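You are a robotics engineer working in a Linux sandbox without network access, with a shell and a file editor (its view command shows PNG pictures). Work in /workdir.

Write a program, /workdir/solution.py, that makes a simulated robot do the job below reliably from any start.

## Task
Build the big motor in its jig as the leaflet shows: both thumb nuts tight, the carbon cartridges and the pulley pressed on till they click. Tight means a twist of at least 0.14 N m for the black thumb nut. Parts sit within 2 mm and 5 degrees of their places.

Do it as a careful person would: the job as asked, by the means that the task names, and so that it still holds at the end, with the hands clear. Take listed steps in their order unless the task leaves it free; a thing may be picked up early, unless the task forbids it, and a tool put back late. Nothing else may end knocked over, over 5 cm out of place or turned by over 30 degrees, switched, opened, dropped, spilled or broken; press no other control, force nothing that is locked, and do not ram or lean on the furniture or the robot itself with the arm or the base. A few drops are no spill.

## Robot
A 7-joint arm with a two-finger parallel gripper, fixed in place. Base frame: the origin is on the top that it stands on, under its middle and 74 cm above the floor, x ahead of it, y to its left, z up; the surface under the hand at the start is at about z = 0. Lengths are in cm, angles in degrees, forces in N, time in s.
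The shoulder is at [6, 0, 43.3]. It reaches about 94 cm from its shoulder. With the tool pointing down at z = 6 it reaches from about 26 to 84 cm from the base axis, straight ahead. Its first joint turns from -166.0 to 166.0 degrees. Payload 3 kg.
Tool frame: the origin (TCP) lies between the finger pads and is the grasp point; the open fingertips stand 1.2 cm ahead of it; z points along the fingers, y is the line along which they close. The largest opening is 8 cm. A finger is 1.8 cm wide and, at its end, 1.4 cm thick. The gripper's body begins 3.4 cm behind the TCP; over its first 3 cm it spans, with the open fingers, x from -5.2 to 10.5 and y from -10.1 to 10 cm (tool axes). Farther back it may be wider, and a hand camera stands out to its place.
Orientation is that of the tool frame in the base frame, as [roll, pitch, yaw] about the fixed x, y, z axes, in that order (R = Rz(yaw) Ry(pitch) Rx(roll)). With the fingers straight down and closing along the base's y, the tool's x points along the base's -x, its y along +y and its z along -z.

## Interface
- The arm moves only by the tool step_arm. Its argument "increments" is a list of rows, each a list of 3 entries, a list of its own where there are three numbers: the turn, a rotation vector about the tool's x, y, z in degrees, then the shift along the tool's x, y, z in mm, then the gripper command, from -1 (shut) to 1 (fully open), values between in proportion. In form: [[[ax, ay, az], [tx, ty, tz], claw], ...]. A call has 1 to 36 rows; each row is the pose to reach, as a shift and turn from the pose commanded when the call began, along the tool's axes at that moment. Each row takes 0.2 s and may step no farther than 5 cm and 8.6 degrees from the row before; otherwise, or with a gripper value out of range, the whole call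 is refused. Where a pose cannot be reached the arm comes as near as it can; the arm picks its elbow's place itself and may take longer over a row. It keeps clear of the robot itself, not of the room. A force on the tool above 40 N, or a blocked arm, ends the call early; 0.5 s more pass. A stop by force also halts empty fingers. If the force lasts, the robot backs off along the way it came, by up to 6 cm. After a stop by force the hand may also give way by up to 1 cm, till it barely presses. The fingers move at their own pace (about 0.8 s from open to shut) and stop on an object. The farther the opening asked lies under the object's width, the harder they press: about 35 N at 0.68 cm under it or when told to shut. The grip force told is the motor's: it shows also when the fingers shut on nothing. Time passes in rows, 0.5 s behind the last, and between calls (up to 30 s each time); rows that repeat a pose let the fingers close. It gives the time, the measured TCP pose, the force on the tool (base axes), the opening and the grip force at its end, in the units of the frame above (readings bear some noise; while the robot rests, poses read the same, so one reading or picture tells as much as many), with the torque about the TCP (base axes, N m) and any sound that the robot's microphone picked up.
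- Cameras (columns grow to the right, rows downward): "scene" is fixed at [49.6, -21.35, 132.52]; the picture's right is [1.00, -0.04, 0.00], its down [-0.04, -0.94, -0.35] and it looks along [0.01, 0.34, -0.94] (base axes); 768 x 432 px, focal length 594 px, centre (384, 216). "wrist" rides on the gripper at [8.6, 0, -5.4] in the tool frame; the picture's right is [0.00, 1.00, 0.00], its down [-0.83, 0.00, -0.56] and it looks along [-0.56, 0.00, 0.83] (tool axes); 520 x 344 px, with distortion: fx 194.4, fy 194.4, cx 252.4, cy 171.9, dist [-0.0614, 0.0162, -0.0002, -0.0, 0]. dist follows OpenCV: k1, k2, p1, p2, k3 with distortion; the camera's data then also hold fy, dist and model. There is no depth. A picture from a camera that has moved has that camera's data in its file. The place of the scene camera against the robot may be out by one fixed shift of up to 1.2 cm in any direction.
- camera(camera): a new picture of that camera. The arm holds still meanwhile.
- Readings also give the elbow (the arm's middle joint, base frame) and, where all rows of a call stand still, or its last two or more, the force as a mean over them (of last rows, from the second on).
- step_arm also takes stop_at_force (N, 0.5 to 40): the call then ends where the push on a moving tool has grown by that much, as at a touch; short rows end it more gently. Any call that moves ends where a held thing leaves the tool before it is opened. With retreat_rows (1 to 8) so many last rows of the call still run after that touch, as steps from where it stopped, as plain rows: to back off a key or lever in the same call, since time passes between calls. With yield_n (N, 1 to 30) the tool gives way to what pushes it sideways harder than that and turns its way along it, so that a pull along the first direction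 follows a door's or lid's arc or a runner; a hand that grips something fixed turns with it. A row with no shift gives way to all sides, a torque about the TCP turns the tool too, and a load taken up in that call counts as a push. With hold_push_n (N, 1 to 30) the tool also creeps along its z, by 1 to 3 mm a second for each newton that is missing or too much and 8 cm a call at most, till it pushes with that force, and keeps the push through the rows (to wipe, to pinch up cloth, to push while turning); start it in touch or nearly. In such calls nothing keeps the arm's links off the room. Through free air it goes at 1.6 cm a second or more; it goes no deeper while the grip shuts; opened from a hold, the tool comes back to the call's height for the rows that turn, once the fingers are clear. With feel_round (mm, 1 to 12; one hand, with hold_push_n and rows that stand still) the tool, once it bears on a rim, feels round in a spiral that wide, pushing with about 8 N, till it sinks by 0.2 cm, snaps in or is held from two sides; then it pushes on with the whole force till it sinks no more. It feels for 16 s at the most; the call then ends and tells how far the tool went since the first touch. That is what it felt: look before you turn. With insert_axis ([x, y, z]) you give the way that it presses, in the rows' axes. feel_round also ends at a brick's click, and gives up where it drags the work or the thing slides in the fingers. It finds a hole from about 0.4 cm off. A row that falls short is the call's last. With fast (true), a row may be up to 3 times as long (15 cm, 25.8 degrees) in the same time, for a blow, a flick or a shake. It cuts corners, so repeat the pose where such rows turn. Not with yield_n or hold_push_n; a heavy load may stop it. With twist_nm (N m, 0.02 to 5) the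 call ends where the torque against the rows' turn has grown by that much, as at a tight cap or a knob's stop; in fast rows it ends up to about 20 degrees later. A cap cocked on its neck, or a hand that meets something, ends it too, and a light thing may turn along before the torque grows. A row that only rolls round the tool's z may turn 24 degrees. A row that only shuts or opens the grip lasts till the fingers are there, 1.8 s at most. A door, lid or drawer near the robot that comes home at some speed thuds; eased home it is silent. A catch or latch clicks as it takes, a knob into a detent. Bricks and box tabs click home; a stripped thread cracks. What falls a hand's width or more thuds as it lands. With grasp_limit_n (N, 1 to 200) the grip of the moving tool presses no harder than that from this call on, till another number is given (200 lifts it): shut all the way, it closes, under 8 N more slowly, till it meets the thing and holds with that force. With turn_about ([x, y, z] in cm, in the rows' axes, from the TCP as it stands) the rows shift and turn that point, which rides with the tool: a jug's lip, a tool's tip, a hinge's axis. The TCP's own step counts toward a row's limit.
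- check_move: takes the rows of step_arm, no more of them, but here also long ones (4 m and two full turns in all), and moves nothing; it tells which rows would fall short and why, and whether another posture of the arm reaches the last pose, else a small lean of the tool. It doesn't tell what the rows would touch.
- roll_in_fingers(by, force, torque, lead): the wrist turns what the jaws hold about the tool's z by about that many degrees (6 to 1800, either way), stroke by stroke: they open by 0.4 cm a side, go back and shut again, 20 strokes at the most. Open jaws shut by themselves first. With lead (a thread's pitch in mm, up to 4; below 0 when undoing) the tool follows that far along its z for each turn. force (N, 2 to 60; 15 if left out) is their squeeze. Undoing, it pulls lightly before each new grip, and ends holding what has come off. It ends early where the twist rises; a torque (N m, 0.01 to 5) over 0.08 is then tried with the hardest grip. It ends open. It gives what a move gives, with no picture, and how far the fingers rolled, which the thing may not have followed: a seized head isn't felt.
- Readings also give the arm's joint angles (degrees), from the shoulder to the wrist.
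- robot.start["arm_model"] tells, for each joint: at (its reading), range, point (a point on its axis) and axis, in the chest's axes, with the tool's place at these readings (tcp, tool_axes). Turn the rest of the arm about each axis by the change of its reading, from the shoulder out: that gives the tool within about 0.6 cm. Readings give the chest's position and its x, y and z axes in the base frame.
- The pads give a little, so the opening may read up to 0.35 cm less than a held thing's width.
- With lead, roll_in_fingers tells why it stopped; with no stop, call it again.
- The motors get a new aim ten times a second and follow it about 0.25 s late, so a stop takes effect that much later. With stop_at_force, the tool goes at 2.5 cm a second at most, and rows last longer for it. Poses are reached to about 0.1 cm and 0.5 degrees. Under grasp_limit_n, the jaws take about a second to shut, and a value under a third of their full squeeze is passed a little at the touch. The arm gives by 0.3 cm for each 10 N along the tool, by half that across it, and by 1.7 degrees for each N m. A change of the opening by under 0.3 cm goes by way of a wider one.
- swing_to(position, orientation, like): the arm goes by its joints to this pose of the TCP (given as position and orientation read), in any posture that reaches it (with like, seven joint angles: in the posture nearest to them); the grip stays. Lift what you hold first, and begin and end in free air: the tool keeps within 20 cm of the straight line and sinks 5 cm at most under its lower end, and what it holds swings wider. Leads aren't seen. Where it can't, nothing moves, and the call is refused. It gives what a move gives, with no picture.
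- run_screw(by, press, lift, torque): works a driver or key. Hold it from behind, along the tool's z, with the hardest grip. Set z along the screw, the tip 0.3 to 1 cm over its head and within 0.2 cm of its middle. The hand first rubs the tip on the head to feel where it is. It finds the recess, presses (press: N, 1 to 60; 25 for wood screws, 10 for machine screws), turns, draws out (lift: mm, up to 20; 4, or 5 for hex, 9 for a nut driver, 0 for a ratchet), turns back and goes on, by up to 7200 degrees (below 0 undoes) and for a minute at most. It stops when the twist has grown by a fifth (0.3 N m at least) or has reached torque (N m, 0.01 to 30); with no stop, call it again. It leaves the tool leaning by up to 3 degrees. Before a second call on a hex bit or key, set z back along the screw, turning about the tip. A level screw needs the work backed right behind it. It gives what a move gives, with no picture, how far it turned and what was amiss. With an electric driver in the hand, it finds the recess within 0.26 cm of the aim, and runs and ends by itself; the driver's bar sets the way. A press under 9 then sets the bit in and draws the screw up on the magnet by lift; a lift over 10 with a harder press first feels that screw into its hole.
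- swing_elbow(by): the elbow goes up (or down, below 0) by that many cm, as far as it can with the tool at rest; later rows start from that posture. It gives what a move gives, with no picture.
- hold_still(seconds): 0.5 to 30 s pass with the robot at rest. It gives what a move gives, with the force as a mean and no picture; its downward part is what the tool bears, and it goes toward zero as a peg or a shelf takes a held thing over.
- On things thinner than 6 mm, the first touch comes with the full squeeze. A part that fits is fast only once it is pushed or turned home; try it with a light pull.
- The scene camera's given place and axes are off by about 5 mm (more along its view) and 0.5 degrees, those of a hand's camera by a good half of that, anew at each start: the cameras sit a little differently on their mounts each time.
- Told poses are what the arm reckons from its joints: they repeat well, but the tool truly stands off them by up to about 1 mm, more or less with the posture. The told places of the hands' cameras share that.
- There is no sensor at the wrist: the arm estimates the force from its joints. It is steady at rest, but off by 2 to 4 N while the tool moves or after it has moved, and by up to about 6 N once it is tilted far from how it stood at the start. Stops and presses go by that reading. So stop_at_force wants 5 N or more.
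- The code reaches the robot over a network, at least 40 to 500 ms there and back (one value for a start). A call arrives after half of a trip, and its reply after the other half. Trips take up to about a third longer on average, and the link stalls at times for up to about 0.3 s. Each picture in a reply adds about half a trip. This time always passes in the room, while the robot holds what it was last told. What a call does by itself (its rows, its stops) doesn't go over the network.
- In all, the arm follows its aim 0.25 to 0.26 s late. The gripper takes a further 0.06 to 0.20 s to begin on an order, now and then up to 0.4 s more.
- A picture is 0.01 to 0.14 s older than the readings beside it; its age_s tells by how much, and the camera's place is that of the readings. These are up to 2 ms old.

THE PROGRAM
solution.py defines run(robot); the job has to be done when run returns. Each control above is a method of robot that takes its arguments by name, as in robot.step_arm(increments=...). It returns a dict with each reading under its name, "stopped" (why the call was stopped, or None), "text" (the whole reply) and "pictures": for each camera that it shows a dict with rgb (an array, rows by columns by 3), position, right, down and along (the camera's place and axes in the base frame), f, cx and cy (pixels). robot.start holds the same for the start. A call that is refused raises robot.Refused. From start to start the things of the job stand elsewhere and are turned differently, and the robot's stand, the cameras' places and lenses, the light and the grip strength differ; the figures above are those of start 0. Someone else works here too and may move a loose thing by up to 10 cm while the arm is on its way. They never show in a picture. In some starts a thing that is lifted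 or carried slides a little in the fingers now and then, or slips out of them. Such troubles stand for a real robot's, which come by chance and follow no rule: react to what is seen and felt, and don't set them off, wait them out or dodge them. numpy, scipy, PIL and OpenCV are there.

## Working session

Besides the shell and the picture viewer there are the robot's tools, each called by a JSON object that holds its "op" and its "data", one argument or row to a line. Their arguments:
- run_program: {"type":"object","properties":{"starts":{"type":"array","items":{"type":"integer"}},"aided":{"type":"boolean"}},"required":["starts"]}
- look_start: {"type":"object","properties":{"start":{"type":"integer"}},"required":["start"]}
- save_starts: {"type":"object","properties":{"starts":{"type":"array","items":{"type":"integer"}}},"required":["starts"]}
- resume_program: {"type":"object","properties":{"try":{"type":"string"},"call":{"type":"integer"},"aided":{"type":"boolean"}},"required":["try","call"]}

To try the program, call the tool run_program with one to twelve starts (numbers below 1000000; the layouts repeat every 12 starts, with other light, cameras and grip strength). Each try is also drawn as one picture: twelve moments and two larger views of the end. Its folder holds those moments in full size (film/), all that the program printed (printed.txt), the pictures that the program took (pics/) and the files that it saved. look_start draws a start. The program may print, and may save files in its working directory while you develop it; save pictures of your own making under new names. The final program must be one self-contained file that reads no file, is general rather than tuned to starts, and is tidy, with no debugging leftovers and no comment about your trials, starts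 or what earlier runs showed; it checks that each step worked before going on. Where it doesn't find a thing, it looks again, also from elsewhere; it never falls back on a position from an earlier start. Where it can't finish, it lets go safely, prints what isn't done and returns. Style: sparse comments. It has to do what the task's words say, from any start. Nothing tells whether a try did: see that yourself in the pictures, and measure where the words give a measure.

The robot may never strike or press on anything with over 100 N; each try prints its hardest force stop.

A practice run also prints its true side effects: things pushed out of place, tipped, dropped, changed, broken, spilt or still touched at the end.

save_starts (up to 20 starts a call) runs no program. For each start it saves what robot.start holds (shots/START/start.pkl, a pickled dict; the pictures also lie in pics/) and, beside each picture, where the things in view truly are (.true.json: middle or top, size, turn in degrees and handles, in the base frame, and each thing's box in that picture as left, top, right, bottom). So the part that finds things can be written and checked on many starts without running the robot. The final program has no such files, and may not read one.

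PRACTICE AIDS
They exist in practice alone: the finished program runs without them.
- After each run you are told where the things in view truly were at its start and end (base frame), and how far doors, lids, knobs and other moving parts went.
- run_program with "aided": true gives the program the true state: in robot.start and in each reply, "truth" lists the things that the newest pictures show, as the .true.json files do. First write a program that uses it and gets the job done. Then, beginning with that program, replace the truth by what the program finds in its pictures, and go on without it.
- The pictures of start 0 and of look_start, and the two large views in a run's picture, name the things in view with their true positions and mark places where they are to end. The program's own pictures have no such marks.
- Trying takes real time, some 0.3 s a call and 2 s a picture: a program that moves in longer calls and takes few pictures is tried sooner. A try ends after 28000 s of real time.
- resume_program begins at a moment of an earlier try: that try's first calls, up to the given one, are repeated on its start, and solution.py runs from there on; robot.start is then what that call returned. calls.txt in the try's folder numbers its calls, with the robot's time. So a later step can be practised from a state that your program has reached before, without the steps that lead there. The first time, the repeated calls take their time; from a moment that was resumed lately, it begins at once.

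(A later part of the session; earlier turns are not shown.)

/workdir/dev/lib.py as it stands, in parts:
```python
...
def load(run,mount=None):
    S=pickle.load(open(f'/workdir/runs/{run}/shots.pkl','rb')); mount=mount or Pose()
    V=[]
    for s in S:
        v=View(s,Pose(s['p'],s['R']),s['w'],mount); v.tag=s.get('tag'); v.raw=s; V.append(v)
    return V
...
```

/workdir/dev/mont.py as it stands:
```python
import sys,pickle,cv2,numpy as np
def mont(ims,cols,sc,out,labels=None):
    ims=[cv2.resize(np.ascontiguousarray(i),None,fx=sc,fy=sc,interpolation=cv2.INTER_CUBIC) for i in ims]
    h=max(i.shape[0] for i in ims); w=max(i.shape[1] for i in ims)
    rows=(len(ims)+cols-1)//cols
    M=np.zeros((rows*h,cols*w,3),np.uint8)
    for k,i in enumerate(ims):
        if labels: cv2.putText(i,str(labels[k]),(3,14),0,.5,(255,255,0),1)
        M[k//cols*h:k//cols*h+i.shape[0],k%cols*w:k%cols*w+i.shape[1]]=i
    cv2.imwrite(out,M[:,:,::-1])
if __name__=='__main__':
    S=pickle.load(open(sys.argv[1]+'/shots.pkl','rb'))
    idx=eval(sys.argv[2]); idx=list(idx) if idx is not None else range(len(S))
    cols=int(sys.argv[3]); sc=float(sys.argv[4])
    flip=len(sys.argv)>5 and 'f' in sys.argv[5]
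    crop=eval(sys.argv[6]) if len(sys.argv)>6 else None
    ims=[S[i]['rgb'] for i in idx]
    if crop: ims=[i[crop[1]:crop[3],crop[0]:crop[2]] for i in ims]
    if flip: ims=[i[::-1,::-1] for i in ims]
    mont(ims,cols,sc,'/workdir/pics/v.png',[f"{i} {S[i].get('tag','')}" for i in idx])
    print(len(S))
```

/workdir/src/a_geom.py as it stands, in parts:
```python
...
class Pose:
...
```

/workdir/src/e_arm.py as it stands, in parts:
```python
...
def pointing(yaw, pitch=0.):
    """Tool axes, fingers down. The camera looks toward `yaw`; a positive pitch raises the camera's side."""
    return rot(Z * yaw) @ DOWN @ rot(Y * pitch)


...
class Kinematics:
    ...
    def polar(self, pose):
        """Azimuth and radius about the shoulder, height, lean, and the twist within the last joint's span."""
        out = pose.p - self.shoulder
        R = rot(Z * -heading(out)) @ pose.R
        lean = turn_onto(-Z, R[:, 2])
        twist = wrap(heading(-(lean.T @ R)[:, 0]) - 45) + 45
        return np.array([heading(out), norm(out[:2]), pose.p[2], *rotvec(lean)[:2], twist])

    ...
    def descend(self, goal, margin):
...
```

{"op": "run_program", "data": {
  "starts": [36,37,38,39,40,41,42,43,44,45,46,47],
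  "aided": true
}}

```text
start 36: the program ran to its end; ended at 155 s after 131 calls; force stops 0; side effects: none; picture: runs/009_start36/film.png
truly, at the start (base frame, cm): red pole piece middle [25.6, 30.2, 3.9], turned -120.0 degrees; blue pole piece middle [48.7, 18.0, 3.9], turned -174.0 degrees; ball bearing middle [33.5, 21.0, 3.0], turned 0.0 degrees; ball bearing middle [58.5, 21.0, 3.0], turned 0.0 degrees; armature middle [42.2, 44.2, 7.3], turned -89.0 degrees; steel motor housing middle [21.6, 40.0, 4.8], turned 43.0 degrees; brass spacer middle [25.6, 18.0, 2.6], turned -11.0 degrees; motor end plate middle [33.2, 37.3, 2.5], turned 56.0 degrees; white impeller middle [64.4, 45.8, 2.7], turned -91.0 degrees; black thumb nut middle [68.0, 15.2, 1.0], turned -94.0 degrees; black thumb nut middle [56.6, 45.6, 2.5], turned -115.0 degrees; carbon cartridge middle [56.4, 28.0, 3.3], turned -33.0 degrees; carbon cartridge middle [66.6, 41.2, 3.3], turned -4.0 degrees; brass pulley middle [84.2, 19.5, 0.7], turned -113.0 degrees; leaflet middle [40.0, 60.5, 13.3], turned 0.0 degrees
truly, at the end (base frame, cm): red pole piece middle [25.6, 30.2, 3.9], turned -120.0 degrees; ball bearing middle [58.5, 21.0, 3.0], turned 0.0 degrees; armature middle [42.2, 44.2, 7.3], turned -89.0 degrees; steel motor housing middle [21.6, 40.0, 4.8], turned 43.0 degrees; brass spacer middle [25.6, 18.0, 2.6], turned -11.0 degrees; motor end plate middle [33.2, 37.3, 2.5], turned 56.0 degrees; white impeller middle [64.4, 45.8, 2.7], turned -91.0 degrees; black thumb nut middle [56.6, 45.6, 2.5], turned -115.0 degrees; carbon cartridge middle [56.4, 28.0, 3.3], turned -33.0 degrees; carbon cartridge middle [66.6, 41.2, 3.3], turned -4.0 degrees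; brass pulley middle [84.2, 19.5, 0.7], turned -113.0 degrees; red shop rag middle [96.4, 24.7, 1.9], its own corners [[96.1, 22.0, 0.1], [92.7, 17.8, 3.1], [98.9, 18.7, 3.4], [104.3, 34.8, 0.1]], 26% lying open; blue shop rag middle [95.0, 44.3, 1.6], its own corners [[100.1, 52.1, 1.3], [90.3, 48.6, 0.1], [92.9, 35.5, 0.2], [106.1, 43.2, 0.4]], 34% lying open; big motor board middle [46.0, 32.5, 2.6], turned 0.0 degrees
L 0
155.4 1.557374228

start 37: the program ran to its end; ended at 199 s after 184 calls; force stops 0; side effects: none; picture: runs/009_start37/film.png
truly, at the start (base frame, cm): red pole piece middle [47.3, 7.0, 0.6], turned -3.0 degrees; ball bearing middle [33.5, 16.0, 3.0], turned 0.0 degrees; ball bearing middle [58.5, 16.0, 3.0], turned 0.0 degrees; armature middle [27.9, 33.4, 7.3], turned -147.0 degrees; steel motor housing middle [34.5, 8.1, 3.0], turned 43.0 degrees; brass spacer middle [37.9, 25.3, 2.6], turned -167.0 degrees; motor end plate middle [49.0, 33.5, 2.5], turned 165.0 degrees; white impeller middle [57.3, 8.5, 0.9], turned 135.0 degrees; black thumb nut middle [56.5, 40.7, 2.5], turned 79.0 degrees; black thumb nut middle [79.5, 24.2, 2.5], turned 32.0 degrees; carbon cartridge middle [40.8, 27.8, 3.3], turned 142.0 degrees; carbon cartridge middle [55.7, 22.3, 3.3], turned 23.0 degrees; brass pulley middle [73.9, 36.4, 2.5], turned 97.0 degrees; big motor board middle [46.0, 27.5, 2.6], turned 0.0 degrees; motor end bell middle [46.0, 20.5, 6.2], turned 0.0 degrees; leaflet middle [43.4, 56.4, 13.3], turned 0.0 degrees
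truly, at the end (base frame, cm): red pole piece middle [47.3, 7.0, 0.6], turned -3.0 degrees; ball bearing middle [58.5, 16.0, 3.0], turned 0.0 degrees; armature middle [27.9, 33.4, 7.3], turned -147.0 degrees; steel motor housing middle [34.5, 8.1, 3.0], turned 43.0 degrees; motor end plate middle [49.0, 33.5, 2.5], turned 165.0 degrees; white impeller middle [57.3, 8.5, 0.9], turned 135.0 degrees; black thumb nut middle [79.5, 24.2, 2.5], turned 32.0 degrees; carbon cartridge middle [55.7, 22.3, 3.3], turned 23.0 degrees; brass pulley middle [73.9, 36.4, 2.5], turned 97.0 degrees; red shop rag middle [96.4, 19.7, 1.9], its own corners [[96.1, 17.0, 0.1], [92.7, 12.8, 3.1], [98.9, 13.7, 3.4], [104.3, 29.8, 0.1]], 26% lying open; blue shop rag middle [95.0, 39.3, 1.6], its own corners [[100.1, 47.1, 1.3], [90.3, 43.6, 0.1], [92.9, 30.5, 0.2], [106.1, 38.2, 0.4]], 34% lying open; teal club t-shirt middle [76.3, 57.4, 3.2], its own corners (two of the hem, then the upper outer ends) [[68.4, 56.9, 0.1], [75.6, 57.8, 0.1], [81.2, 47.5, 0.1], [70.9, 65.1, 0.1]], the middle of its top edge [84.7, 55.1, 0.5], 20% lying open; big motor board middle [46.0, 27.5, 2.6], turned 0.0 degrees
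L 1
no vantage blue pole piece
no vantage blue pole piece
198.5 2.755387372

start 38: the program ran to its end; ended at 159 s after 143 calls; force stops 0; side effects: none; picture: runs/009_start38/film.png
truly, at the start (base frame, cm): red pole piece middle [43.2, 25.4, 3.9], turned -3.0 degrees; blue pole piece middle [20.1, 28.5, 3.9], turned 142.0 degrees; ball bearing middle [38.5, 11.0, 3.0], turned 0.0 degrees; ball bearing middle [63.5, 11.0, 3.0], turned 0.0 degrees; armature middle [63.0, 4.5, 5.5], turned 79.0 degrees; steel motor housing middle [30.2, 11.4, 4.8], turned -44.0 degrees; brass spacer middle [50.7, 3.4, 0.8], turned 82.0 degrees; motor end plate middle [59.6, 28.9, 2.5], turned 2.0 degrees; white impeller middle [74.8, 14.3, 2.7], turned -41.0 degrees; black thumb nut middle [42.0, 3.5, 0.7], turned -108.0 degrees; black thumb nut middle [86.8, 14.4, 2.5], turned -23.0 degrees; carbon cartridge middle [48.4, 9.5, 3.3], turned 78.0 degrees; carbon cartridge middle [58.0, 9.1, 3.3], turned -105.0 degrees; brass pulley middle [46.5, 4.1, 0.7], turned 10.0 degrees; motor end bell middle [51.0, 15.5, 6.2], turned 0.0 degrees
truly, at the end (base frame, cm): red pole piece middle [43.2, 25.4, 3.9], turned -3.0 degrees; blue pole piece middle [20.1, 28.5, 3.9], turned 142.0 degrees; armature middle [63.0, 4.5, 5.5], turned 79.0 degrees; motor end plate middle [59.6, 28.9, 2.5], turned 2.0 degrees; white impeller middle [74.8, 14.3, 2.7], turned -41.0 degrees; black thumb nut middle [86.8, 14.4, 2.5], turned -23.0 degrees; red shop rag middle [101.4, 14.7, 1.9], its own corners [[101.1, 12.0, 0.1], [97.6, 7.8, 3.1], [103.9, 8.8, 3.4], [109.3, 24.9, 0.1]], 26% lying open; blue shop rag middle [100.0, 34.3, 1.6], its own corners [[105.1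, 42.2, 1.3], [95.2, 38.7, 0.1], [97.9, 25.6, 0.2], [111.1, 33.2, 0.4]], 34% lying open; big motor board middle [51.0, 22.5, 2.6], turned 0.0 degrees; teal club t-shirt middle [81.3, 52.4, 3.2], its own corners (two of the hem, then the upper outer ends) [[73.4, 52.0, 0.1], [80.6, 52.8, 0.1], [86.2, 42.6, 0.1], [75.8, 60.1, 0.1]], the middle of its top edge [89.7, 50.2, 0.5], 20% lying open
L 2
159.0 1.705486301

start 39: the program ran to its end; ended at 171 s after 143 calls; force stops 0; side effects: none; picture: runs/009_start39/film.png
truly, at the start (base frame, cm): red pole piece middle [38.0, 7.4, 2.1], turned 147.0 degrees; blue pole piece middle [32.8, 30.1, 3.9], turned 62.0 degrees; ball bearing middle [38.5, 16.0, 3.0], turned 0.0 degrees; ball bearing middle [63.5, 16.0, 3.0], turned 0.0 degrees; steel motor housing middle [40.8, 34.7, 4.8], turned 82.0 degrees; brass spacer middle [23.4, 9.9, 0.8], turned 98.0 degrees; motor end plate middle [78.7, 37.7, 2.5], turned 46.0 degrees; white impeller middle [86.6, 23.2, 2.7], turned 145.0 degrees; black thumb nut middle [71.9, 19.0, 2.5], turned 42.0 degrees; black thumb nut middle [85.0, 13.2, 2.5], turned -2.0 degrees; carbon cartridge middle [50.4, 15.2, 3.3], turned 155.0 degrees; carbon cartridge middle [80.1, 22.8, 3.3], turned 96.0 degrees; brass pulley middle [50.7, 7.6, 0.7], turned 43.0 degrees; motor end bell middle [51.0, 20.5, 6.2], turned 0.0 degrees; big motor board middle [51.0, 27.5, 2.6], turned 0.0 degrees
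truly, at the end (base frame, cm): red pole piece middle [38.0, 7.4, 2.1], turned 147.0 degrees; blue pole piece middle [32.8, 30.1, 3.9], turned 62.0 degrees; ball bearing middle [38.5, 16.0, 3.0], turned 0.0 degrees; ball bearing middle [63.5, 16.0, 3.0], turned 0.0 degrees; armature middle [16.6, 31.0, 7.3], turned 44.0 degrees; steel motor housing middle [40.8, 34.7, 4.8], turned 82.0 degrees; brass spacer middle [23.4, 9.9, 0.8], turned 98.0 degrees; motor end plate middle [78.7, 37.7, 2.5], turned 46.0 degrees; white impeller middle [86.6, 23.2, 2.7], turned 145.0 degrees; black thumb nut middle [71.9, 19.0, 2.5], turned 42.0 degrees; black thumb nut middle [85.0, 13.2, 2.5], turned -2.0 degrees; carbon cartridge middle [50.4, 15.2, 3.3], turned 155.0 degrees; carbon cartridge middle [80.1, 22.8, 3.3], turned 96.0 degrees; brass pulley middle [50.7, 7.6, 0.7], turned 43.0 degrees; red shop rag middle [101.4, 19.7, 1.9], its own corners [[101.1, 17.0, 0.1], [97.7, 12.8, 3.1], [103.9, 13.7, 3.4], [109.3, 29.8, 0.1]], 26% lying open; blue shop rag middle [100.0, 39.3, 1.6], its own corners [[105.1, 47.1, 1.3], [95.3, 43.6, 0.1], [97.9, 30.5, 0.2], [111.1, 38.2, 0.4]], 34% lying open
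L 3
170.7 1.6667641220000002

start 40: the program ran to its end; ended at 179 s after 133 calls; force stops 0; side effects: none; picture: runs/009_start40/film.png
truly, at the start (base frame, cm): red pole piece middle [31.8, 19.7, 3.9], turned -21.0 degrees; blue pole piece middle [24.9, 30.7, 3.9], turned 24.0 degrees; ball bearing middle [38.5, 16.0, 3.0], turned 0.0 degrees; ball bearing middle [63.5, 16.0, 3.0], turned 0.0 degrees; armature middle [37.6, 30.5, 7.3], turned -155.0 degrees; steel motor housing middle [33.0, 8.8, 3.0], turned 174.0 degrees; brass spacer middle [45.3, 34.5, 2.6], turned 123.0 degrees; motor end plate middle [63.9, 33.8, 2.5], turned -87.0 degrees; white impeller middle [54.7, 9.2, 0.9], turned -18.0 degrees; black thumb nut middle [47.1, 29.9, 2.5], turned -150.0 degrees; black thumb nut middle [78.4, 7.9, 0.7], turned -158.0 degrees; carbon cartridge middle [52.1, 33.5, 3.3], turned -130.0 degrees; carbon cartridge middle [76.0, 35.5, 3.3], turned 30.0 degrees; brass pulley middle [80.8, 33.0, 2.5], turned 18.0 degrees
truly, at the end (base frame, cm): blue pole piece middle [24.9, 30.7, 3.9], turned 24.0 degrees; ball bearing middle [38.5, 16.0, 3.0], turned 0.0 degrees; armature middle [37.6, 30.5, 7.3], turned -155.0 degrees; brass spacer middle [45.3, 34.5, 2.6], turned 123.0 degrees; motor end plate middle [63.9, 33.8, 2.5], turned -87.0 degrees; black thumb nut middle [47.1, 29.9, 2.5], turned -150.0 degrees; black thumb nut middle [78.4, 7.9, 0.7], turned -158.0 degrees; carbon cartridge middle [52.1, 33.5, 3.3], turned -130.0 degrees; carbon cartridge middle [76.0, 35.5, 3.3], turned 30.0 degrees; brass pulley middle [80.8, 33.0, 2.5], turned 18.0 degrees; blue shop rag middle [100.0, 39.3, 1.6], its own corners [[105.1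, 47.1, 1.3], [95.3, 43.6, 0.1], [97.9, 30.5, 0.2], [111.1, 38.2, 0.4]], 34% lying open; teal club t-shirt middle [81.3, 57.4, 3.2], its own corners (two of the hem, then the upper outer ends) [[73.4, 56.9, 0.1], [80.6, 57.8, 0.1], [86.2, 47.5, 0.1], [75.9, 65.1, 0.1]], the middle of its top edge [89.7, 55.1, 0.5], 20% lying open; red shop rag middle [101.4, 19.7, 1.9], its own corners [[101.1, 17.0, 0.1], [97.7, 12.8, 3.1], [103.9, 13.7, 3.4], [109.3, 29.8, 0.1]], 26% lying open; big motor board middle [51.0, 27.5, 2.6], turned 0.0 degrees; leaflet middle [45.0, 55.5, 13.3], turned 0.0 degrees
L 4
179.4 1.5235154350000002

start 41: the program ran to its end; ended at 214 s after 133 calls; force stops 0; side effects: none; picture: runs/009_start41/film.png
truly, at the start (base frame, cm): red pole piece middle [23.4, 25.8, 3.9], turned 45.0 degrees; blue pole piece middle [43.4, 39.1, 3.9], turned 117.0 degrees; ball bearing middle [38.5, 21.0, 3.0], turned 0.0 degrees; ball bearing middle [63.5, 21.0, 3.0], turned 0.0 degrees; armature middle [27.0, 16.9, 7.3], turned 72.0 degrees; steel motor housing middle [21.9, 37.0, 4.8], turned 98.0 degrees; brass spacer middle [51.9, 19.3, 2.6], turned 164.0 degrees; motor end plate middle [73.0, 30.4, 2.5], turned -93.0 degrees; white impeller middle [86.9, 20.5, 2.7], turned -168.0 degrees; black thumb nut middle [56.5, 39.9, 2.5], turned 61.0 degrees; black thumb nut middle [56.2, 34.5, 2.5], turned -4.0 degrees; carbon cartridge middle [49.2, 44.8, 3.3], turned 46.0 degrees; carbon cartridge middle [47.4, 37.2, 3.3], turned 138.0 degrees; brass pulley middle [56.2, 16.8, 2.5], turned 71.0 degrees; motor end bell middle [51.0, 25.5, 6.2], turned 0.0 degrees; big motor board middle [51.0, 32.5, 2.6], turned 0.0 degrees
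truly, at the end (base frame, cm): blue pole piece middle [43.4, 39.1, 3.9], turned 117.0 degrees; ball bearing middle [63.5, 21.0, 3.0], turned 0.0 degrees; steel motor housing middle [21.9, 37.0, 4.8], turned 98.0 degrees; motor end plate middle [73.0, 30.4, 2.5], turned -93.0 degrees; white impeller middle [86.9, 20.5, 2.7], turned -168.0 degrees; carbon cartridge middle [49.2, 44.8, 3.3], turned 46.0 degrees; brass pulley middle [56.2, 16.8, 2.5], turned 71.0 degrees; red shop rag middle [101.4, 24.7, 1.9], its own corners [[101.1, 22.0, 0.1], [97.7, 17.8, 3.1], [103.9, 18.7, 3.4], [109.3, 34.8, 0.1]], 26% lying open; blue shop rag middle [100.0, 44.3, 1.6], its own corners [[105.1, 52.1, 1.3], [95.3, 48.6, 0.1], [97.9, 35.5, 0.2], [111.1, 43.2, 0.4]], 34% lying open; big motor board middle [51.0, 32.5, 2.6], turned 0.0 degrees; teal club t-shirt middle [81.3, 62.4, 3.2], its own corners (two of the hem, then the upper outer ends) [[73.4, 61.9, 0.1], [80.6, 62.8, 0.1], [86.2, 52.5, 0.1], [75.9, 70.1, 0.1]], the middle of its top edge [89.7, 60.1, 0.5], 20% lying open
L 5
214.1 1.5490395220000002

start 42: the program ran to its end; ended at 155 s after 135 calls; force stops 0; side effects: none; picture: runs/009_start42/film.png
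truly, at the start (base frame, cm): red pole piece middle [64.6, 15.0, 2.1], turned -47.0 degrees; blue pole piece middle [22.1, 11.5, 0.6], turned -15.0 degrees; ball bearing middle [38.5, 21.0, 3.0], turned 0.0 degrees; ball bearing middle [63.5, 21.0, 3.0], turned 0.0 degrees; armature middle [39.3, 13.5, 5.5], turned -167.0 degrees; steel motor housing middle [56.9, 11.3, 2.6], turned 0.0 degrees; brass spacer middle [17.4, 35.5, 2.6], turned 18.0 degrees; motor end plate middle [39.8, 35.7, 2.5], turned -172.0 degrees; white impeller middle [73.9, 45.5, 2.7], turned 17.0 degrees; black thumb nut middle [51.6, 33.8, 2.5], turned 0.0 degrees; black thumb nut middle [81.7, 15.1, 0.7], turned 4.0 degrees; carbon cartridge middle [53.7, 39.6, 3.3], turned 74.0 degrees; carbon cartridge middle [66.4, 31.8, 3.3], turned 127.0 degrees; brass pulley middle [58.4, 35.6, 2.5], turned 169.0 degrees
truly, at the end (base frame, cm): red pole piece middle [64.6, 15.0, 2.1], turned -47.0 degrees; brass spacer middle [17.4, 35.5, 2.6], turned 18.0 degrees; white impeller middle [73.9, 45.5, 2.7], turned 17.0 degrees; black thumb nut middle [81.7, 15.1, 0.7], turned 4.0 degrees; red shop rag middle [101.4, 24.7, 1.9], its own corners [[101.1, 22.0, 0.1], [97.7, 17.8, 3.1], [103.9, 18.7, 3.4], [109.3, 34.8, 0.1]], 26% lying open; blue shop rag middle [100.0, 44.3, 1.6], its own corners [[105.1, 52.1, 1.3], [95.3, 48.6, 0.1], [97.9, 35.5, 0.2], [111.1, 43.2, 0.4]], 34% lying open; big motor board middle [51.0, 32.5, 2.6], turned 0.0 degrees
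L 6
155.0 1.506736899

start 43: the program ran to its end; ended at 174 s after 131 calls; force stops 0; side effects: none; picture: runs/009_start43/film.png
truly, at the start (base frame, cm): red pole piece middle [18.1, 28.8, 3.9], turned -62.0 degrees; blue pole piece middle [32.2, 14.0, 2.1], turned 136.0 degrees; ball bearing middle [38.5, 21.0, 3.0], turned 0.0 degrees; ball bearing middle [63.5, 21.0, 3.0], turned 0.0 degrees; armature middle [23.8, 24.6, 7.3], turned 177.0 degrees; steel motor housing middle [46.7, 39.1, 4.8], turned 135.0 degrees; brass spacer middle [40.9, 39.7, 2.6], turned -77.0 degrees; motor end plate middle [72.7, 39.4, 2.5], turned -55.0 degrees; white impeller middle [74.0, 11.2, 0.9], turned -83.0 degrees; black thumb nut middle [73.7, 25.3, 2.5], turned -70.0 degrees; black thumb nut middle [64.7, 41.7, 2.5], turned 74.0 degrees; carbon cartridge middle [59.6, 24.9, 3.3], turned -119.0 degrees; carbon cartridge middle [80.8, 36.9, 3.3], turned -170.0 degrees; brass pulley middle [57.4, 12.9, 0.7], turned -147.0 degrees; motor end bell middle [51.0, 25.5, 6.2], turned 0.0 degrees; big motor board middle [51.0, 32.5, 2.6], turned 0.0 degrees
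truly, at the end (base frame, cm): red pole piece middle [18.1, 28.8, 3.9], turned -62.0 degrees; blue pole piece middle [32.2, 14.0, 2.1], turned 136.0 degrees; ball bearing middle [38.5, 21.0, 3.0], turned 0.0 degrees; ball bearing middle [63.5, 21.0, 3.0], turned 0.0 degrees; armature middle [23.8, 24.6, 7.3], turned 177.0 degrees; steel motor housing middle [46.7, 39.1, 4.8], turned 135.0 degrees; brass spacer middle [40.9, 39.7, 2.6], turned -77.0 degrees; motor end plate middle [72.7, 39.4, 2.5], turned -55.0 degrees; white impeller middle [74.0, 11.2, 0.9], turned -83.0 degrees; black thumb nut middle [73.7, 25.3, 2.5], turned -70.0 degrees; black thumb nut middle [64.7, 41.7, 2.5], turned 74.0 degrees; carbon cartridge middle [59.6, 24.9, 3.3], turned -119.0 degrees; carbon cartridge middle [80.8, 36.9, 3.3], turned -170.0 degrees; brass pulley middle [57.4, 12.9, 0.7], turned -147.0 degrees; blue shop rag middle [100.0, 44.3, 1.6], its own corners [[105.1, 52.2, 1.3], [95.2, 48.7, 0.1], [97.9, 35.6, 0.2], [111.1, 43.2, 0.4]], 34% lying open; red shop rag middle [101.4, 24.7, 1.9], its own corners [[101.1, 22.0, 0.1], [97.6, 17.8, 3.1], [103.9, 18.8, 3.4], [109.3, 34.9, 0.1]], 26% lying open
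L 7
173.6 1.5348342010000002

start 44: the program ran to its end; ended at 164 s after 133 calls; force stops 0; side effects: none; picture: runs/009_start44/film.png
truly, at the start (base frame, cm): red pole piece middle [29.5, -6.9, 1.5], turned -134.0 degrees; blue pole piece middle [45.0, -19.5, 3.9], turned 179.0 degrees; ball bearing middle [35.0, -5.3, 3.0], turned -45.0 degrees; ball bearing middle [52.7, -23.0, 3.0], turned -45.0 degrees; steel motor housing middle [41.3, 9.9, 4.8], turned -2.0 degrees; motor end plate middle [58.1, -9.4, 2.5], turned -135.0 degrees; white impeller middle [52.3, -4.7, 2.7], turned -27.0 degrees; black thumb nut middle [62.3, -38.4, 2.5], turned -136.0 degrees; black thumb nut middle [68.7, -2.1, 2.5], turned -22.0 degrees; carbon cartridge middle [64.1, -11.8, 3.3], turned -152.0 degrees; carbon cartridge middle [76.2, -26.2, 3.3], turned 13.0 degrees; brass pulley middle [78.1, -34.2, 0.7], turned -40.0 degrees; motor end bell middle [47.0, -11.0, 6.2], turned -45.0 degrees; big motor board middle [52.0, -6.0, 2.6], turned -45.0 degrees; leaflet middle [62.9, 22.8, 13.3], turned -44.0 degrees
truly, at the end (base frame, cm): red pole piece middle [29.5, -6.9, 1.5], turned -134.0 degrees; blue pole piece middle [45.0, -19.5, 3.9], turned 179.0 degrees; ball bearing middle [52.7, -23.0, 3.0], turned -45.0 degrees; motor end plate middle [58.1, -9.4, 2.5], turned -135.0 degrees; white impeller middle [52.3, -4.7, 2.7], turned -27.0 degrees; black thumb nut middle [62.3, -38.4, 2.5], turned -136.0 degrees; carbon cartridge middle [76.2, -26.2, 3.3], turned 13.0 degrees; brass pulley middle [78.1, -34.2, 0.7], turned -40.0 degrees; red shop rag middle [82.1, -47.1, 1.9], its own corners [[80.0, -48.8, 0.1], [74.6, -49.4,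 3.1], [79.7, -53.2, 3.4], [94.9, -45.6, 0.1]], 26% lying open; blue shop rag middle [95.0, -32.3, 1.6], its own corners [[104.1, -30.3, 1.3], [94.7, -25.9, 0.1], [87.3, -37.0, 0.2], [102.0, -40.9, 0.4]], 34% lying open; teal club t-shirt middle [94.6, -6.3, 3.2], its own corners (two of the hem, then the upper outer ends) [[88.7, -1.0, 0.1], [94.4, -5.5, 0.1], [91.1, -16.7, 0.1], [96.1, 3.0, 0.1]], the middle of its top edge [98.9, -13.8, 0.5], 20% lying open; motor end bell middle [47.0, -11.0, 6.2], turned -45.0 degrees; big motor board middle [52.0, -6.0, 2.6], turned -45.0 degrees
L 8
163.8 1.6698453519999998

start 45: the program ran to its end; ended at 137 s after 133 calls; force stops 0; side effects: none; picture: runs/009_start45/film.png
truly, at the start (base frame, cm): red pole piece middle [26.7, 8.8, 3.9], turned -70.0 degrees; blue pole piece middle [42.6, -1.0, 3.9], turned 55.0 degrees; ball bearing middle [35.0, -5.3, 3.0], turned -45.0 degrees; ball bearing middle [52.7, -23.0, 3.0], turned -45.0 degrees; armature middle [40.3, 11.7, 7.3], turned 117.0 degrees; steel motor housing middle [54.3, -1.8, 4.8], turned 45.0 degrees; brass spacer middle [30.0, 19.7, 2.6], turned 140.0 degrees; motor end plate middle [69.6, -26.7, 3.1], turned -59.0 degrees; white impeller middle [42.5, -17.2, 2.7], turned 74.0 degrees; black thumb nut middle [75.1, -32.7, 2.5], turned 163.0 degrees; black thumb nut middle [54.4, -37.8, 0.7], turned -75.0 degrees; carbon cartridge middle [54.7, -14.3, 3.3], turned -159.0 degrees; carbon cartridge middle [57.6, -23.2, 3.3], turned 77.0 degrees; brass pulley middle [79.7, -21.0, 2.5], turned -40.0 degrees; motor end bell middle [47.0, -11.0, 6.2], turned -45.0 degrees
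truly, at the end (base frame, cm): ball bearing middle [52.7, -23.0, 3.0], turned -45.0 degrees; motor end plate middle [69.6, -26.7, 3.1], turned -59.0 degrees; white impeller middle [42.5, -17.2, 2.7], turned 74.0 degrees; black thumb nut middle [75.1, -32.7, 2.5], turned 163.0 degrees; black thumb nut middle [54.4, -37.8, 0.7], turned -75.0 degrees; brass pulley middle [79.7, -21.0, 2.5], turned -40.0 degrees; blue shop rag middle [95.0, -32.3, 1.6], its own corners [[104.1, -30.3, 1.3], [94.7, -25.9, 0.1], [87.3, -37.0, 0.2], [102.0, -40.9, 0.4]], 34% lying open; teal club t-shirt middle [94.6, -6.3, 3.2], its own corners (two of the hem, then the upper outer ends) [[88.7, -1.0, 0.1], [94.4, -5.5, 0.1], [91.1, -16.7, 0.1], [96.1, 3.0, 0.1]], the middle of its top edge [98.9, -13.8, 0.5], 20% lying open; red shop rag middle [82.1, -47.1, 1.9], its own corners [[80.0, -48.8, 0.1], [74.6, -49.4, 3.1], [79.7, -53.2, 3.4], [94.9, -45.6, 0.1]], 26% lying open; big motor board middle [52.0, -6.0, 2.6], turned -45.0 degrees; motor end bell middle [47.0, -11.0, 6.2], turned -45.0 degrees; leaflet middle [66.2, 18.6, 13.3], turned -44.0 degrees
L 9
brass spacer the arm didn't get there (out of reach) [29.14172094 22.02319054 10.91875021] [27.9   9.39 13.49] t: 55.3
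position: [27.9, 9.39, 13.49]
orientation: [-179.9, -5.0, -156.6]
wrist_force: [-0.5, 0.9, -0.8]
ft_torque: [-0.18, 0.08, 0.02]
grip_width: 7.99
gripper_force: 0.1
joint angles: [-12.5, 8.8, 18.3, 173.5, -57.3, 5.3, 39.6]
elbow: [18.82, -0.19, 73.29]
out of reach, approached as far as the ar
brass spacer the arm didn't get there (out of reach) [30.68079001 20.92010886  8.65893206] [27.93  9.39 13.5 ] t: 56.2
position: [27.93, 9.39, 13.5]
orientation: [-179.8, -5.0, -156.6]
wrist_force: [-0.1, 1.2, -0.8]
ft_torque: [-0.28, 0.16, 0.04]
grip_width: 7.99
gripper_force: 0.1
joint angles: [-12.5, 8.8, 18.2, 173.5, -57.4, 5.2, 39.7]
elbow: [18.82, -0.19, 73.29]
out of reach, approached as far as the ar
ball bearing the arm didn't get there (out of reach) [36.21812936 -3.14360994 11.31875021] [27.93  9.39 13.5 ] t: 57.1
position: [27.93, 9.39, 13.5]
orientation: [-179.8, -5.0, -156.6]
wrist_force: [0.2, 0.8, -1.0]
ft_torque: [-0.22, 0.2, 0.07]
grip_width: 7.99
gripper_force: 0.1
joint angles: [-12.5, 8.8, 18.2, 173.5, -57.4, 5.2, 39.7]
elbow: [18.82, -0.19, 73.29]
out of reach, approached as far as the arm 
ball bearing the arm didn't get there (out of reach) [36.38037377 -5.51612247  9.05893206] [27.93  9.39 13.5 ] t: 58.0
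position: [27.93, 9.39, 13.5]
orientation: [-179.8, -5.0, -156.6]
wrist_force: [0.6, 1.0, -1.1]
ft_torque: [-0.28, 0.23, 0.06]
grip_width: 7.99
gripper_force: 0.0
joint angles: [-12.5, 8.8, 18.2, 173.5, -57.4, 5.2, 39.7]
elbow: [18.82, -0.19, 73.29]
out of reach, approached as far as the arm
armature the arm didn't get there (out of reach) [40.31166402 14.17663505 15.61875021] [27.93  9.39 13.5 ] t: 58.9
position: [27.93, 9.39, 13.5]
orientation: [-179.8, -5.0, -156.6]
wrist_force: [0.5, 0.9, -1.1]
ft_torque: [-0.25, 0.19, 0.07]
grip_width: 7.99
gripper_force: 0.1
joint angles: [-12.5, 8.8, 18.2, 173.5, -57.4, 5.2, 39.7]
elbow: [18.82, -0.19, 73.29]
out of reach, approached as far as the arm
137.4 1.53258566

start 46: the program ran to its end; ended at 160 s after 131 calls; force stops 0; side effects: none; picture: runs/009_start46/film.png
truly, at the start (base frame, cm): red pole piece middle [26.0, 36.7, 3.9], turned -11.0 degrees; blue pole piece middle [26.2, 29.0, 3.9], turned -167.0 degrees; ball bearing middle [33.5, 21.0, 3.0], turned 0.0 degrees; ball bearing middle [58.5, 21.0, 3.0], turned 0.0 degrees; armature middle [35.7, 39.9, 7.3], turned 95.0 degrees; steel motor housing middle [48.9, 42.9, 4.8], turned -63.0 degrees; brass spacer middle [37.3, 27.6, 2.6], turned -67.0 degrees; motor end plate middle [72.3, 34.7, 2.5], turned 88.0 degrees; white impeller middle [46.4, 31.9, 2.7], turned 176.0 degrees; black thumb nut middle [61.0, 17.4, 2.5], turned -103.0 degrees; black thumb nut middle [84.4, 22.7, 0.7], turned -156.0 degrees; carbon cartridge middle [41.9, 43.3, 3.3], turned -68.0 degrees; carbon cartridge middle [80.3, 20.7, 3.3], turned -162.0 degrees; brass pulley middle [67.3, 15.1, 0.7], turned -116.0 degrees; motor end bell middle [46.0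, 25.5, 6.2], turned 0.0 degrees; big motor board middle [46.0, 32.5, 2.6], turned 0.0 degrees
truly, at the end (base frame, cm): red pole piece middle [26.0, 36.7, 3.9], turned -11.0 degrees; ball bearing middle [58.5, 21.0, 3.0], turned 0.0 degrees; armature middle [35.7, 39.9, 7.3], turned 95.0 degrees; steel motor housing middle [48.9, 42.9, 4.8], turned -63.0 degrees; motor end plate middle [72.3, 34.7, 2.5], turned 88.0 degrees; white impeller middle [46.4, 31.9, 2.7], turned 176.0 degrees; black thumb nut middle [61.0, 17.4, 2.5], turned -103.0 degrees; black thumb nut middle [84.4, 22.7, 0.7], turned -156.0 degrees; carbon cartridge middle [41.9, 43.3, 3.3], turned -68.0 degrees; carbon cartridge middle [80.3, 20.7, 3.3], turned -162.0 degrees; brass pulley middle [67.3, 15.1, 0.7], turned -116.0 degrees; red shop rag middle [96.4, 24.7, 1.9], its own corners [[96.1, 22.0, 0.1], [92.7, 17.8, 3.1], [98.9, 18.7, 3.4], [104.3, 34.8, 0.1]], 26% lying open; blue shop rag middle [95.0, 44.3, 1.6], its own corners [[100.1, 52.1, 1.3], [90.3, 48.6, 0.1], [92.9, 35.5, 0.2], [106.1, 43.2, 0.4]], 34% lying open; motor end bell middle [46.0, 25.5, 6.2], turned 0.0 degrees; big motor board middle [46.0, 32.5, 2.6], turned 0.0 degrees; teal club t-shirt middle [76.3, 62.4, 3.2], its own corners (two of the hem, then the upper outer ends) [[68.4, 61.9, 0.1], [75.6, 62.8, 0.1], [81.2, 52.5, 0.1], [70.9, 70.1, 0.1]], the middle of its top edge [84.7, 60.1, 0.5], 20% lying open
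L 10
160.3 1.557954649

start 47: the program ran to its end; ended at 200 s after 136 calls; force stops 0; side effects: none; picture: runs/009_start47/film.png
truly, at the start (base frame, cm): red pole piece middle [28.6, 12.0, 3.9], turned 6.0 degrees; blue pole piece middle [38.3, 28.6, 3.9], turned 143.0 degrees; ball bearing middle [38.5, 11.0, 3.0], turned 0.0 degrees; ball bearing middle [63.5, 11.0, 3.0], turned 0.0 degrees; armature middle [33.2, 0.3, 2.2], turned 140.0 degrees; steel motor housing middle [26.7, 22.3, 4.8], turned -124.0 degrees; brass spacer middle [19.1, 25.6, 2.6], turned 127.0 degrees; motor end plate middle [56.3, 33.8, 2.5], turned 176.0 degrees; white impeller middle [86.9, 18.1, 2.7], turned -127.0 degrees; black thumb nut middle [58.9, 14.9, 2.5], turned 36.0 degrees; black thumb nut middle [45.9, 4.9, 0.7], turned -64.0 degrees; carbon cartridge middle [44.2, 12.7, 3.3], turned 1.0 degrees; carbon cartridge middle [78.3, 23.4, 3.3], turned -98.0 degrees; brass pulley middle [63.3, 4.1, 0.7], turned 167.0 degrees; leaflet middle [40.6, 50.6, 13.3], turned 2.0 degrees; big motor board middle [51.0, 22.5, 2.6], turned 0.0 degrees
truly, at the end (base frame, cm): red pole piece middle [28.6, 12.0, 3.9], turned 6.0 degrees; blue pole piece middle [38.3, 28.6, 3.9], turned 143.0 degrees; ball bearing middle [38.5, 11.0, 3.0], turned 0.0 degrees; ball bearing middle [63.5, 11.0, 3.0], turned 0.0 degrees; armature middle [33.2, 0.3, 2.2], turned 140.0 degrees; steel motor housing middle [26.7, 22.3, 4.8], turned -124.0 degrees; brass spacer middle [19.1, 25.6, 2.6], turned 127.0 degrees; motor end plate middle [56.3, 33.8, 2.5], turned 176.0 degrees; white impeller middle [86.9, 18.1, 2.7], turned -127.0 degrees; black thumb nut middle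 [58.9, 14.9, 2.5], turned 36.0 degrees; black thumb nut middle [45.9, 4.9, 0.7], turned -64.0 degrees; carbon cartridge middle [44.2, 12.7, 3.3], turned 1.0 degrees; carbon cartridge middle [78.3, 23.4, 3.3], turned -98.0 degrees; brass pulley middle [63.3, 4.1, 0.7], turned 167.0 degrees; red shop rag middle [101.4, 14.7, 1.9], its own corners [[101.1, 12.0, 0.1], [97.7, 7.8, 3.1], [103.9, 8.7, 3.4], [109.3, 24.8, 0.1]], 26% lying open; blue shop rag middle [100.0, 34.3, 1.6], its own corners [[105.1, 42.1, 1.3], [95.3, 38.6, 0.1], [97.9, 25.5, 0.2], [111.1, 33.2, 0.4]], 34% lying open
L 11
200.2 1.629555785
```

```bash
cd /workdir/dev && python3 -c "
from lib import *
st=pickle.load(open('../shots/0/start.pkl','rb')); K=Kinematics(st); print(K.range)
for lean in (0,-10,-20,-30,-45,10):
  out=[]
  for z in (2,4,6,10,14,18,22,26,32,40):
    for r in range(12,50):
        if K.descend(Pose([6+r,0,z],pointing(0,-lean)),6) is not None: break
    out.append(r)
  print('tool leans out by',lean,out)
S=load('009_start45'); 
for v in S[14:24]: print(v.tag,v.tool.p,K.polar(v.tool).round(0),K.descend(v.tool,6))
"; grep -n "out of reach" ../runs/009_start45/calls.txt | head -3; sed -n 1,6p ../runs/009_start45/calls.txt | cut -c1-250
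```

```text
[[-164.  164.]
 [ -99.   99.]
 [-164.  164.]
 [   6.  174.]
 [-164.  164.]
 [ -33.  179.]
 [-209.  119.]]
tool leans out by 0 [27, 25, 25, 14, 16, 33, 34, 34, 32, 22]
tool leans out by -10 [18, 19, 19, 12, 29, 30, 30, 30, 23, 18]
tool leans out by -20 [12, 12, 12, 18, 25, 26, 26, 26, 24, 14]
tool leans out by -30 [12, 12, 12, 15, 21, 22, 22, 22, 20, 13]
tool leans out by -45 [12, 12, 12, 13, 15, 16, 17, 16, 15, 12]
tool leans out by 10 [37, 36, 34, 33, 20, 25, 37, 37, 36, 32]
bell [ 48.24 -13.65  12.14] [-18.  44.  12.  18.  17. -47.] [-23.41650319  27.66786737   1.27059881 131.8766098   24.48349821
  42.28922611  21.52722321]
bell [47.38 -9.72 13.44] [-13.  43.  13.   0.   0. -92.] [-1.32217808e+01  1.95828659e+01  3.79784764e-03  1.49529726e+02
  3.13120314e-02  1.09739976e+01  9.18848744e+01]
red pole piece [27.39 11.2  12.22] [ 28.  24.  12. -16.  15.  46.] [ 28.28053534  10.70775776  -0.38338535 167.40529456 -42.1506884
  23.31209836  -3.58324047]
red pole piece [27.95  9.34  9.96] [23. 24. 10. -0.  5.  0.] [ 26.31335024  21.75645667 -20.21519539 165.93580546 -76.51035391
  -6.03271725  60.01297704]
brass spacer [27.9   9.39 13.49] [23. 24. 13. -0.  5.  0.] None
brass spacer [27.93  9.39 13.5 ] [23. 24. 14. -0.  5.  0.] None
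ball bearing [27.93  9.39 13.5 ] [23. 24. 14. -0.  5.  0.] None
ball bearing [27.93  9.39 13.5 ] [23. 24. 14. -0.  5.  0.] None
armature [27.93  9.39 13.5 ] [23. 24. 14. -0.  5.  0.] None
armature [41.69 12.08 13.39] [19. 38. 13.  0.  5.  0.] [ 1.86276902e+01  1.58934981e+01  1.50967486e-01  1.55207428e+02
  1.10551653e+00  1.38044056e+01 -1.06346742e+00]
1 3.0 s step_arm
2 3.0 s camera
3 5.8 s step_arm
4 5.8 s camera
5 6.0 s check_move
6 9.1 s step_arm
```

```bash
cd /workdir && python3 - <<'E'
import pickle,sys,numpy as np,cv2
sys.path.insert(0,'dev')
from mont import mont
ims=[];lab=[]
for s in range(36,48):
    S=pickle.load(open(f'runs/009_start{s}/shots.pkl','rb')); ims.append(S[0 if s in (44,45) else 1]['rgb'][::-1,::-1]); lab.append(s)
mont(ims,3,1,'pics/v.png',lab)
E
```

```text
(no output)
```

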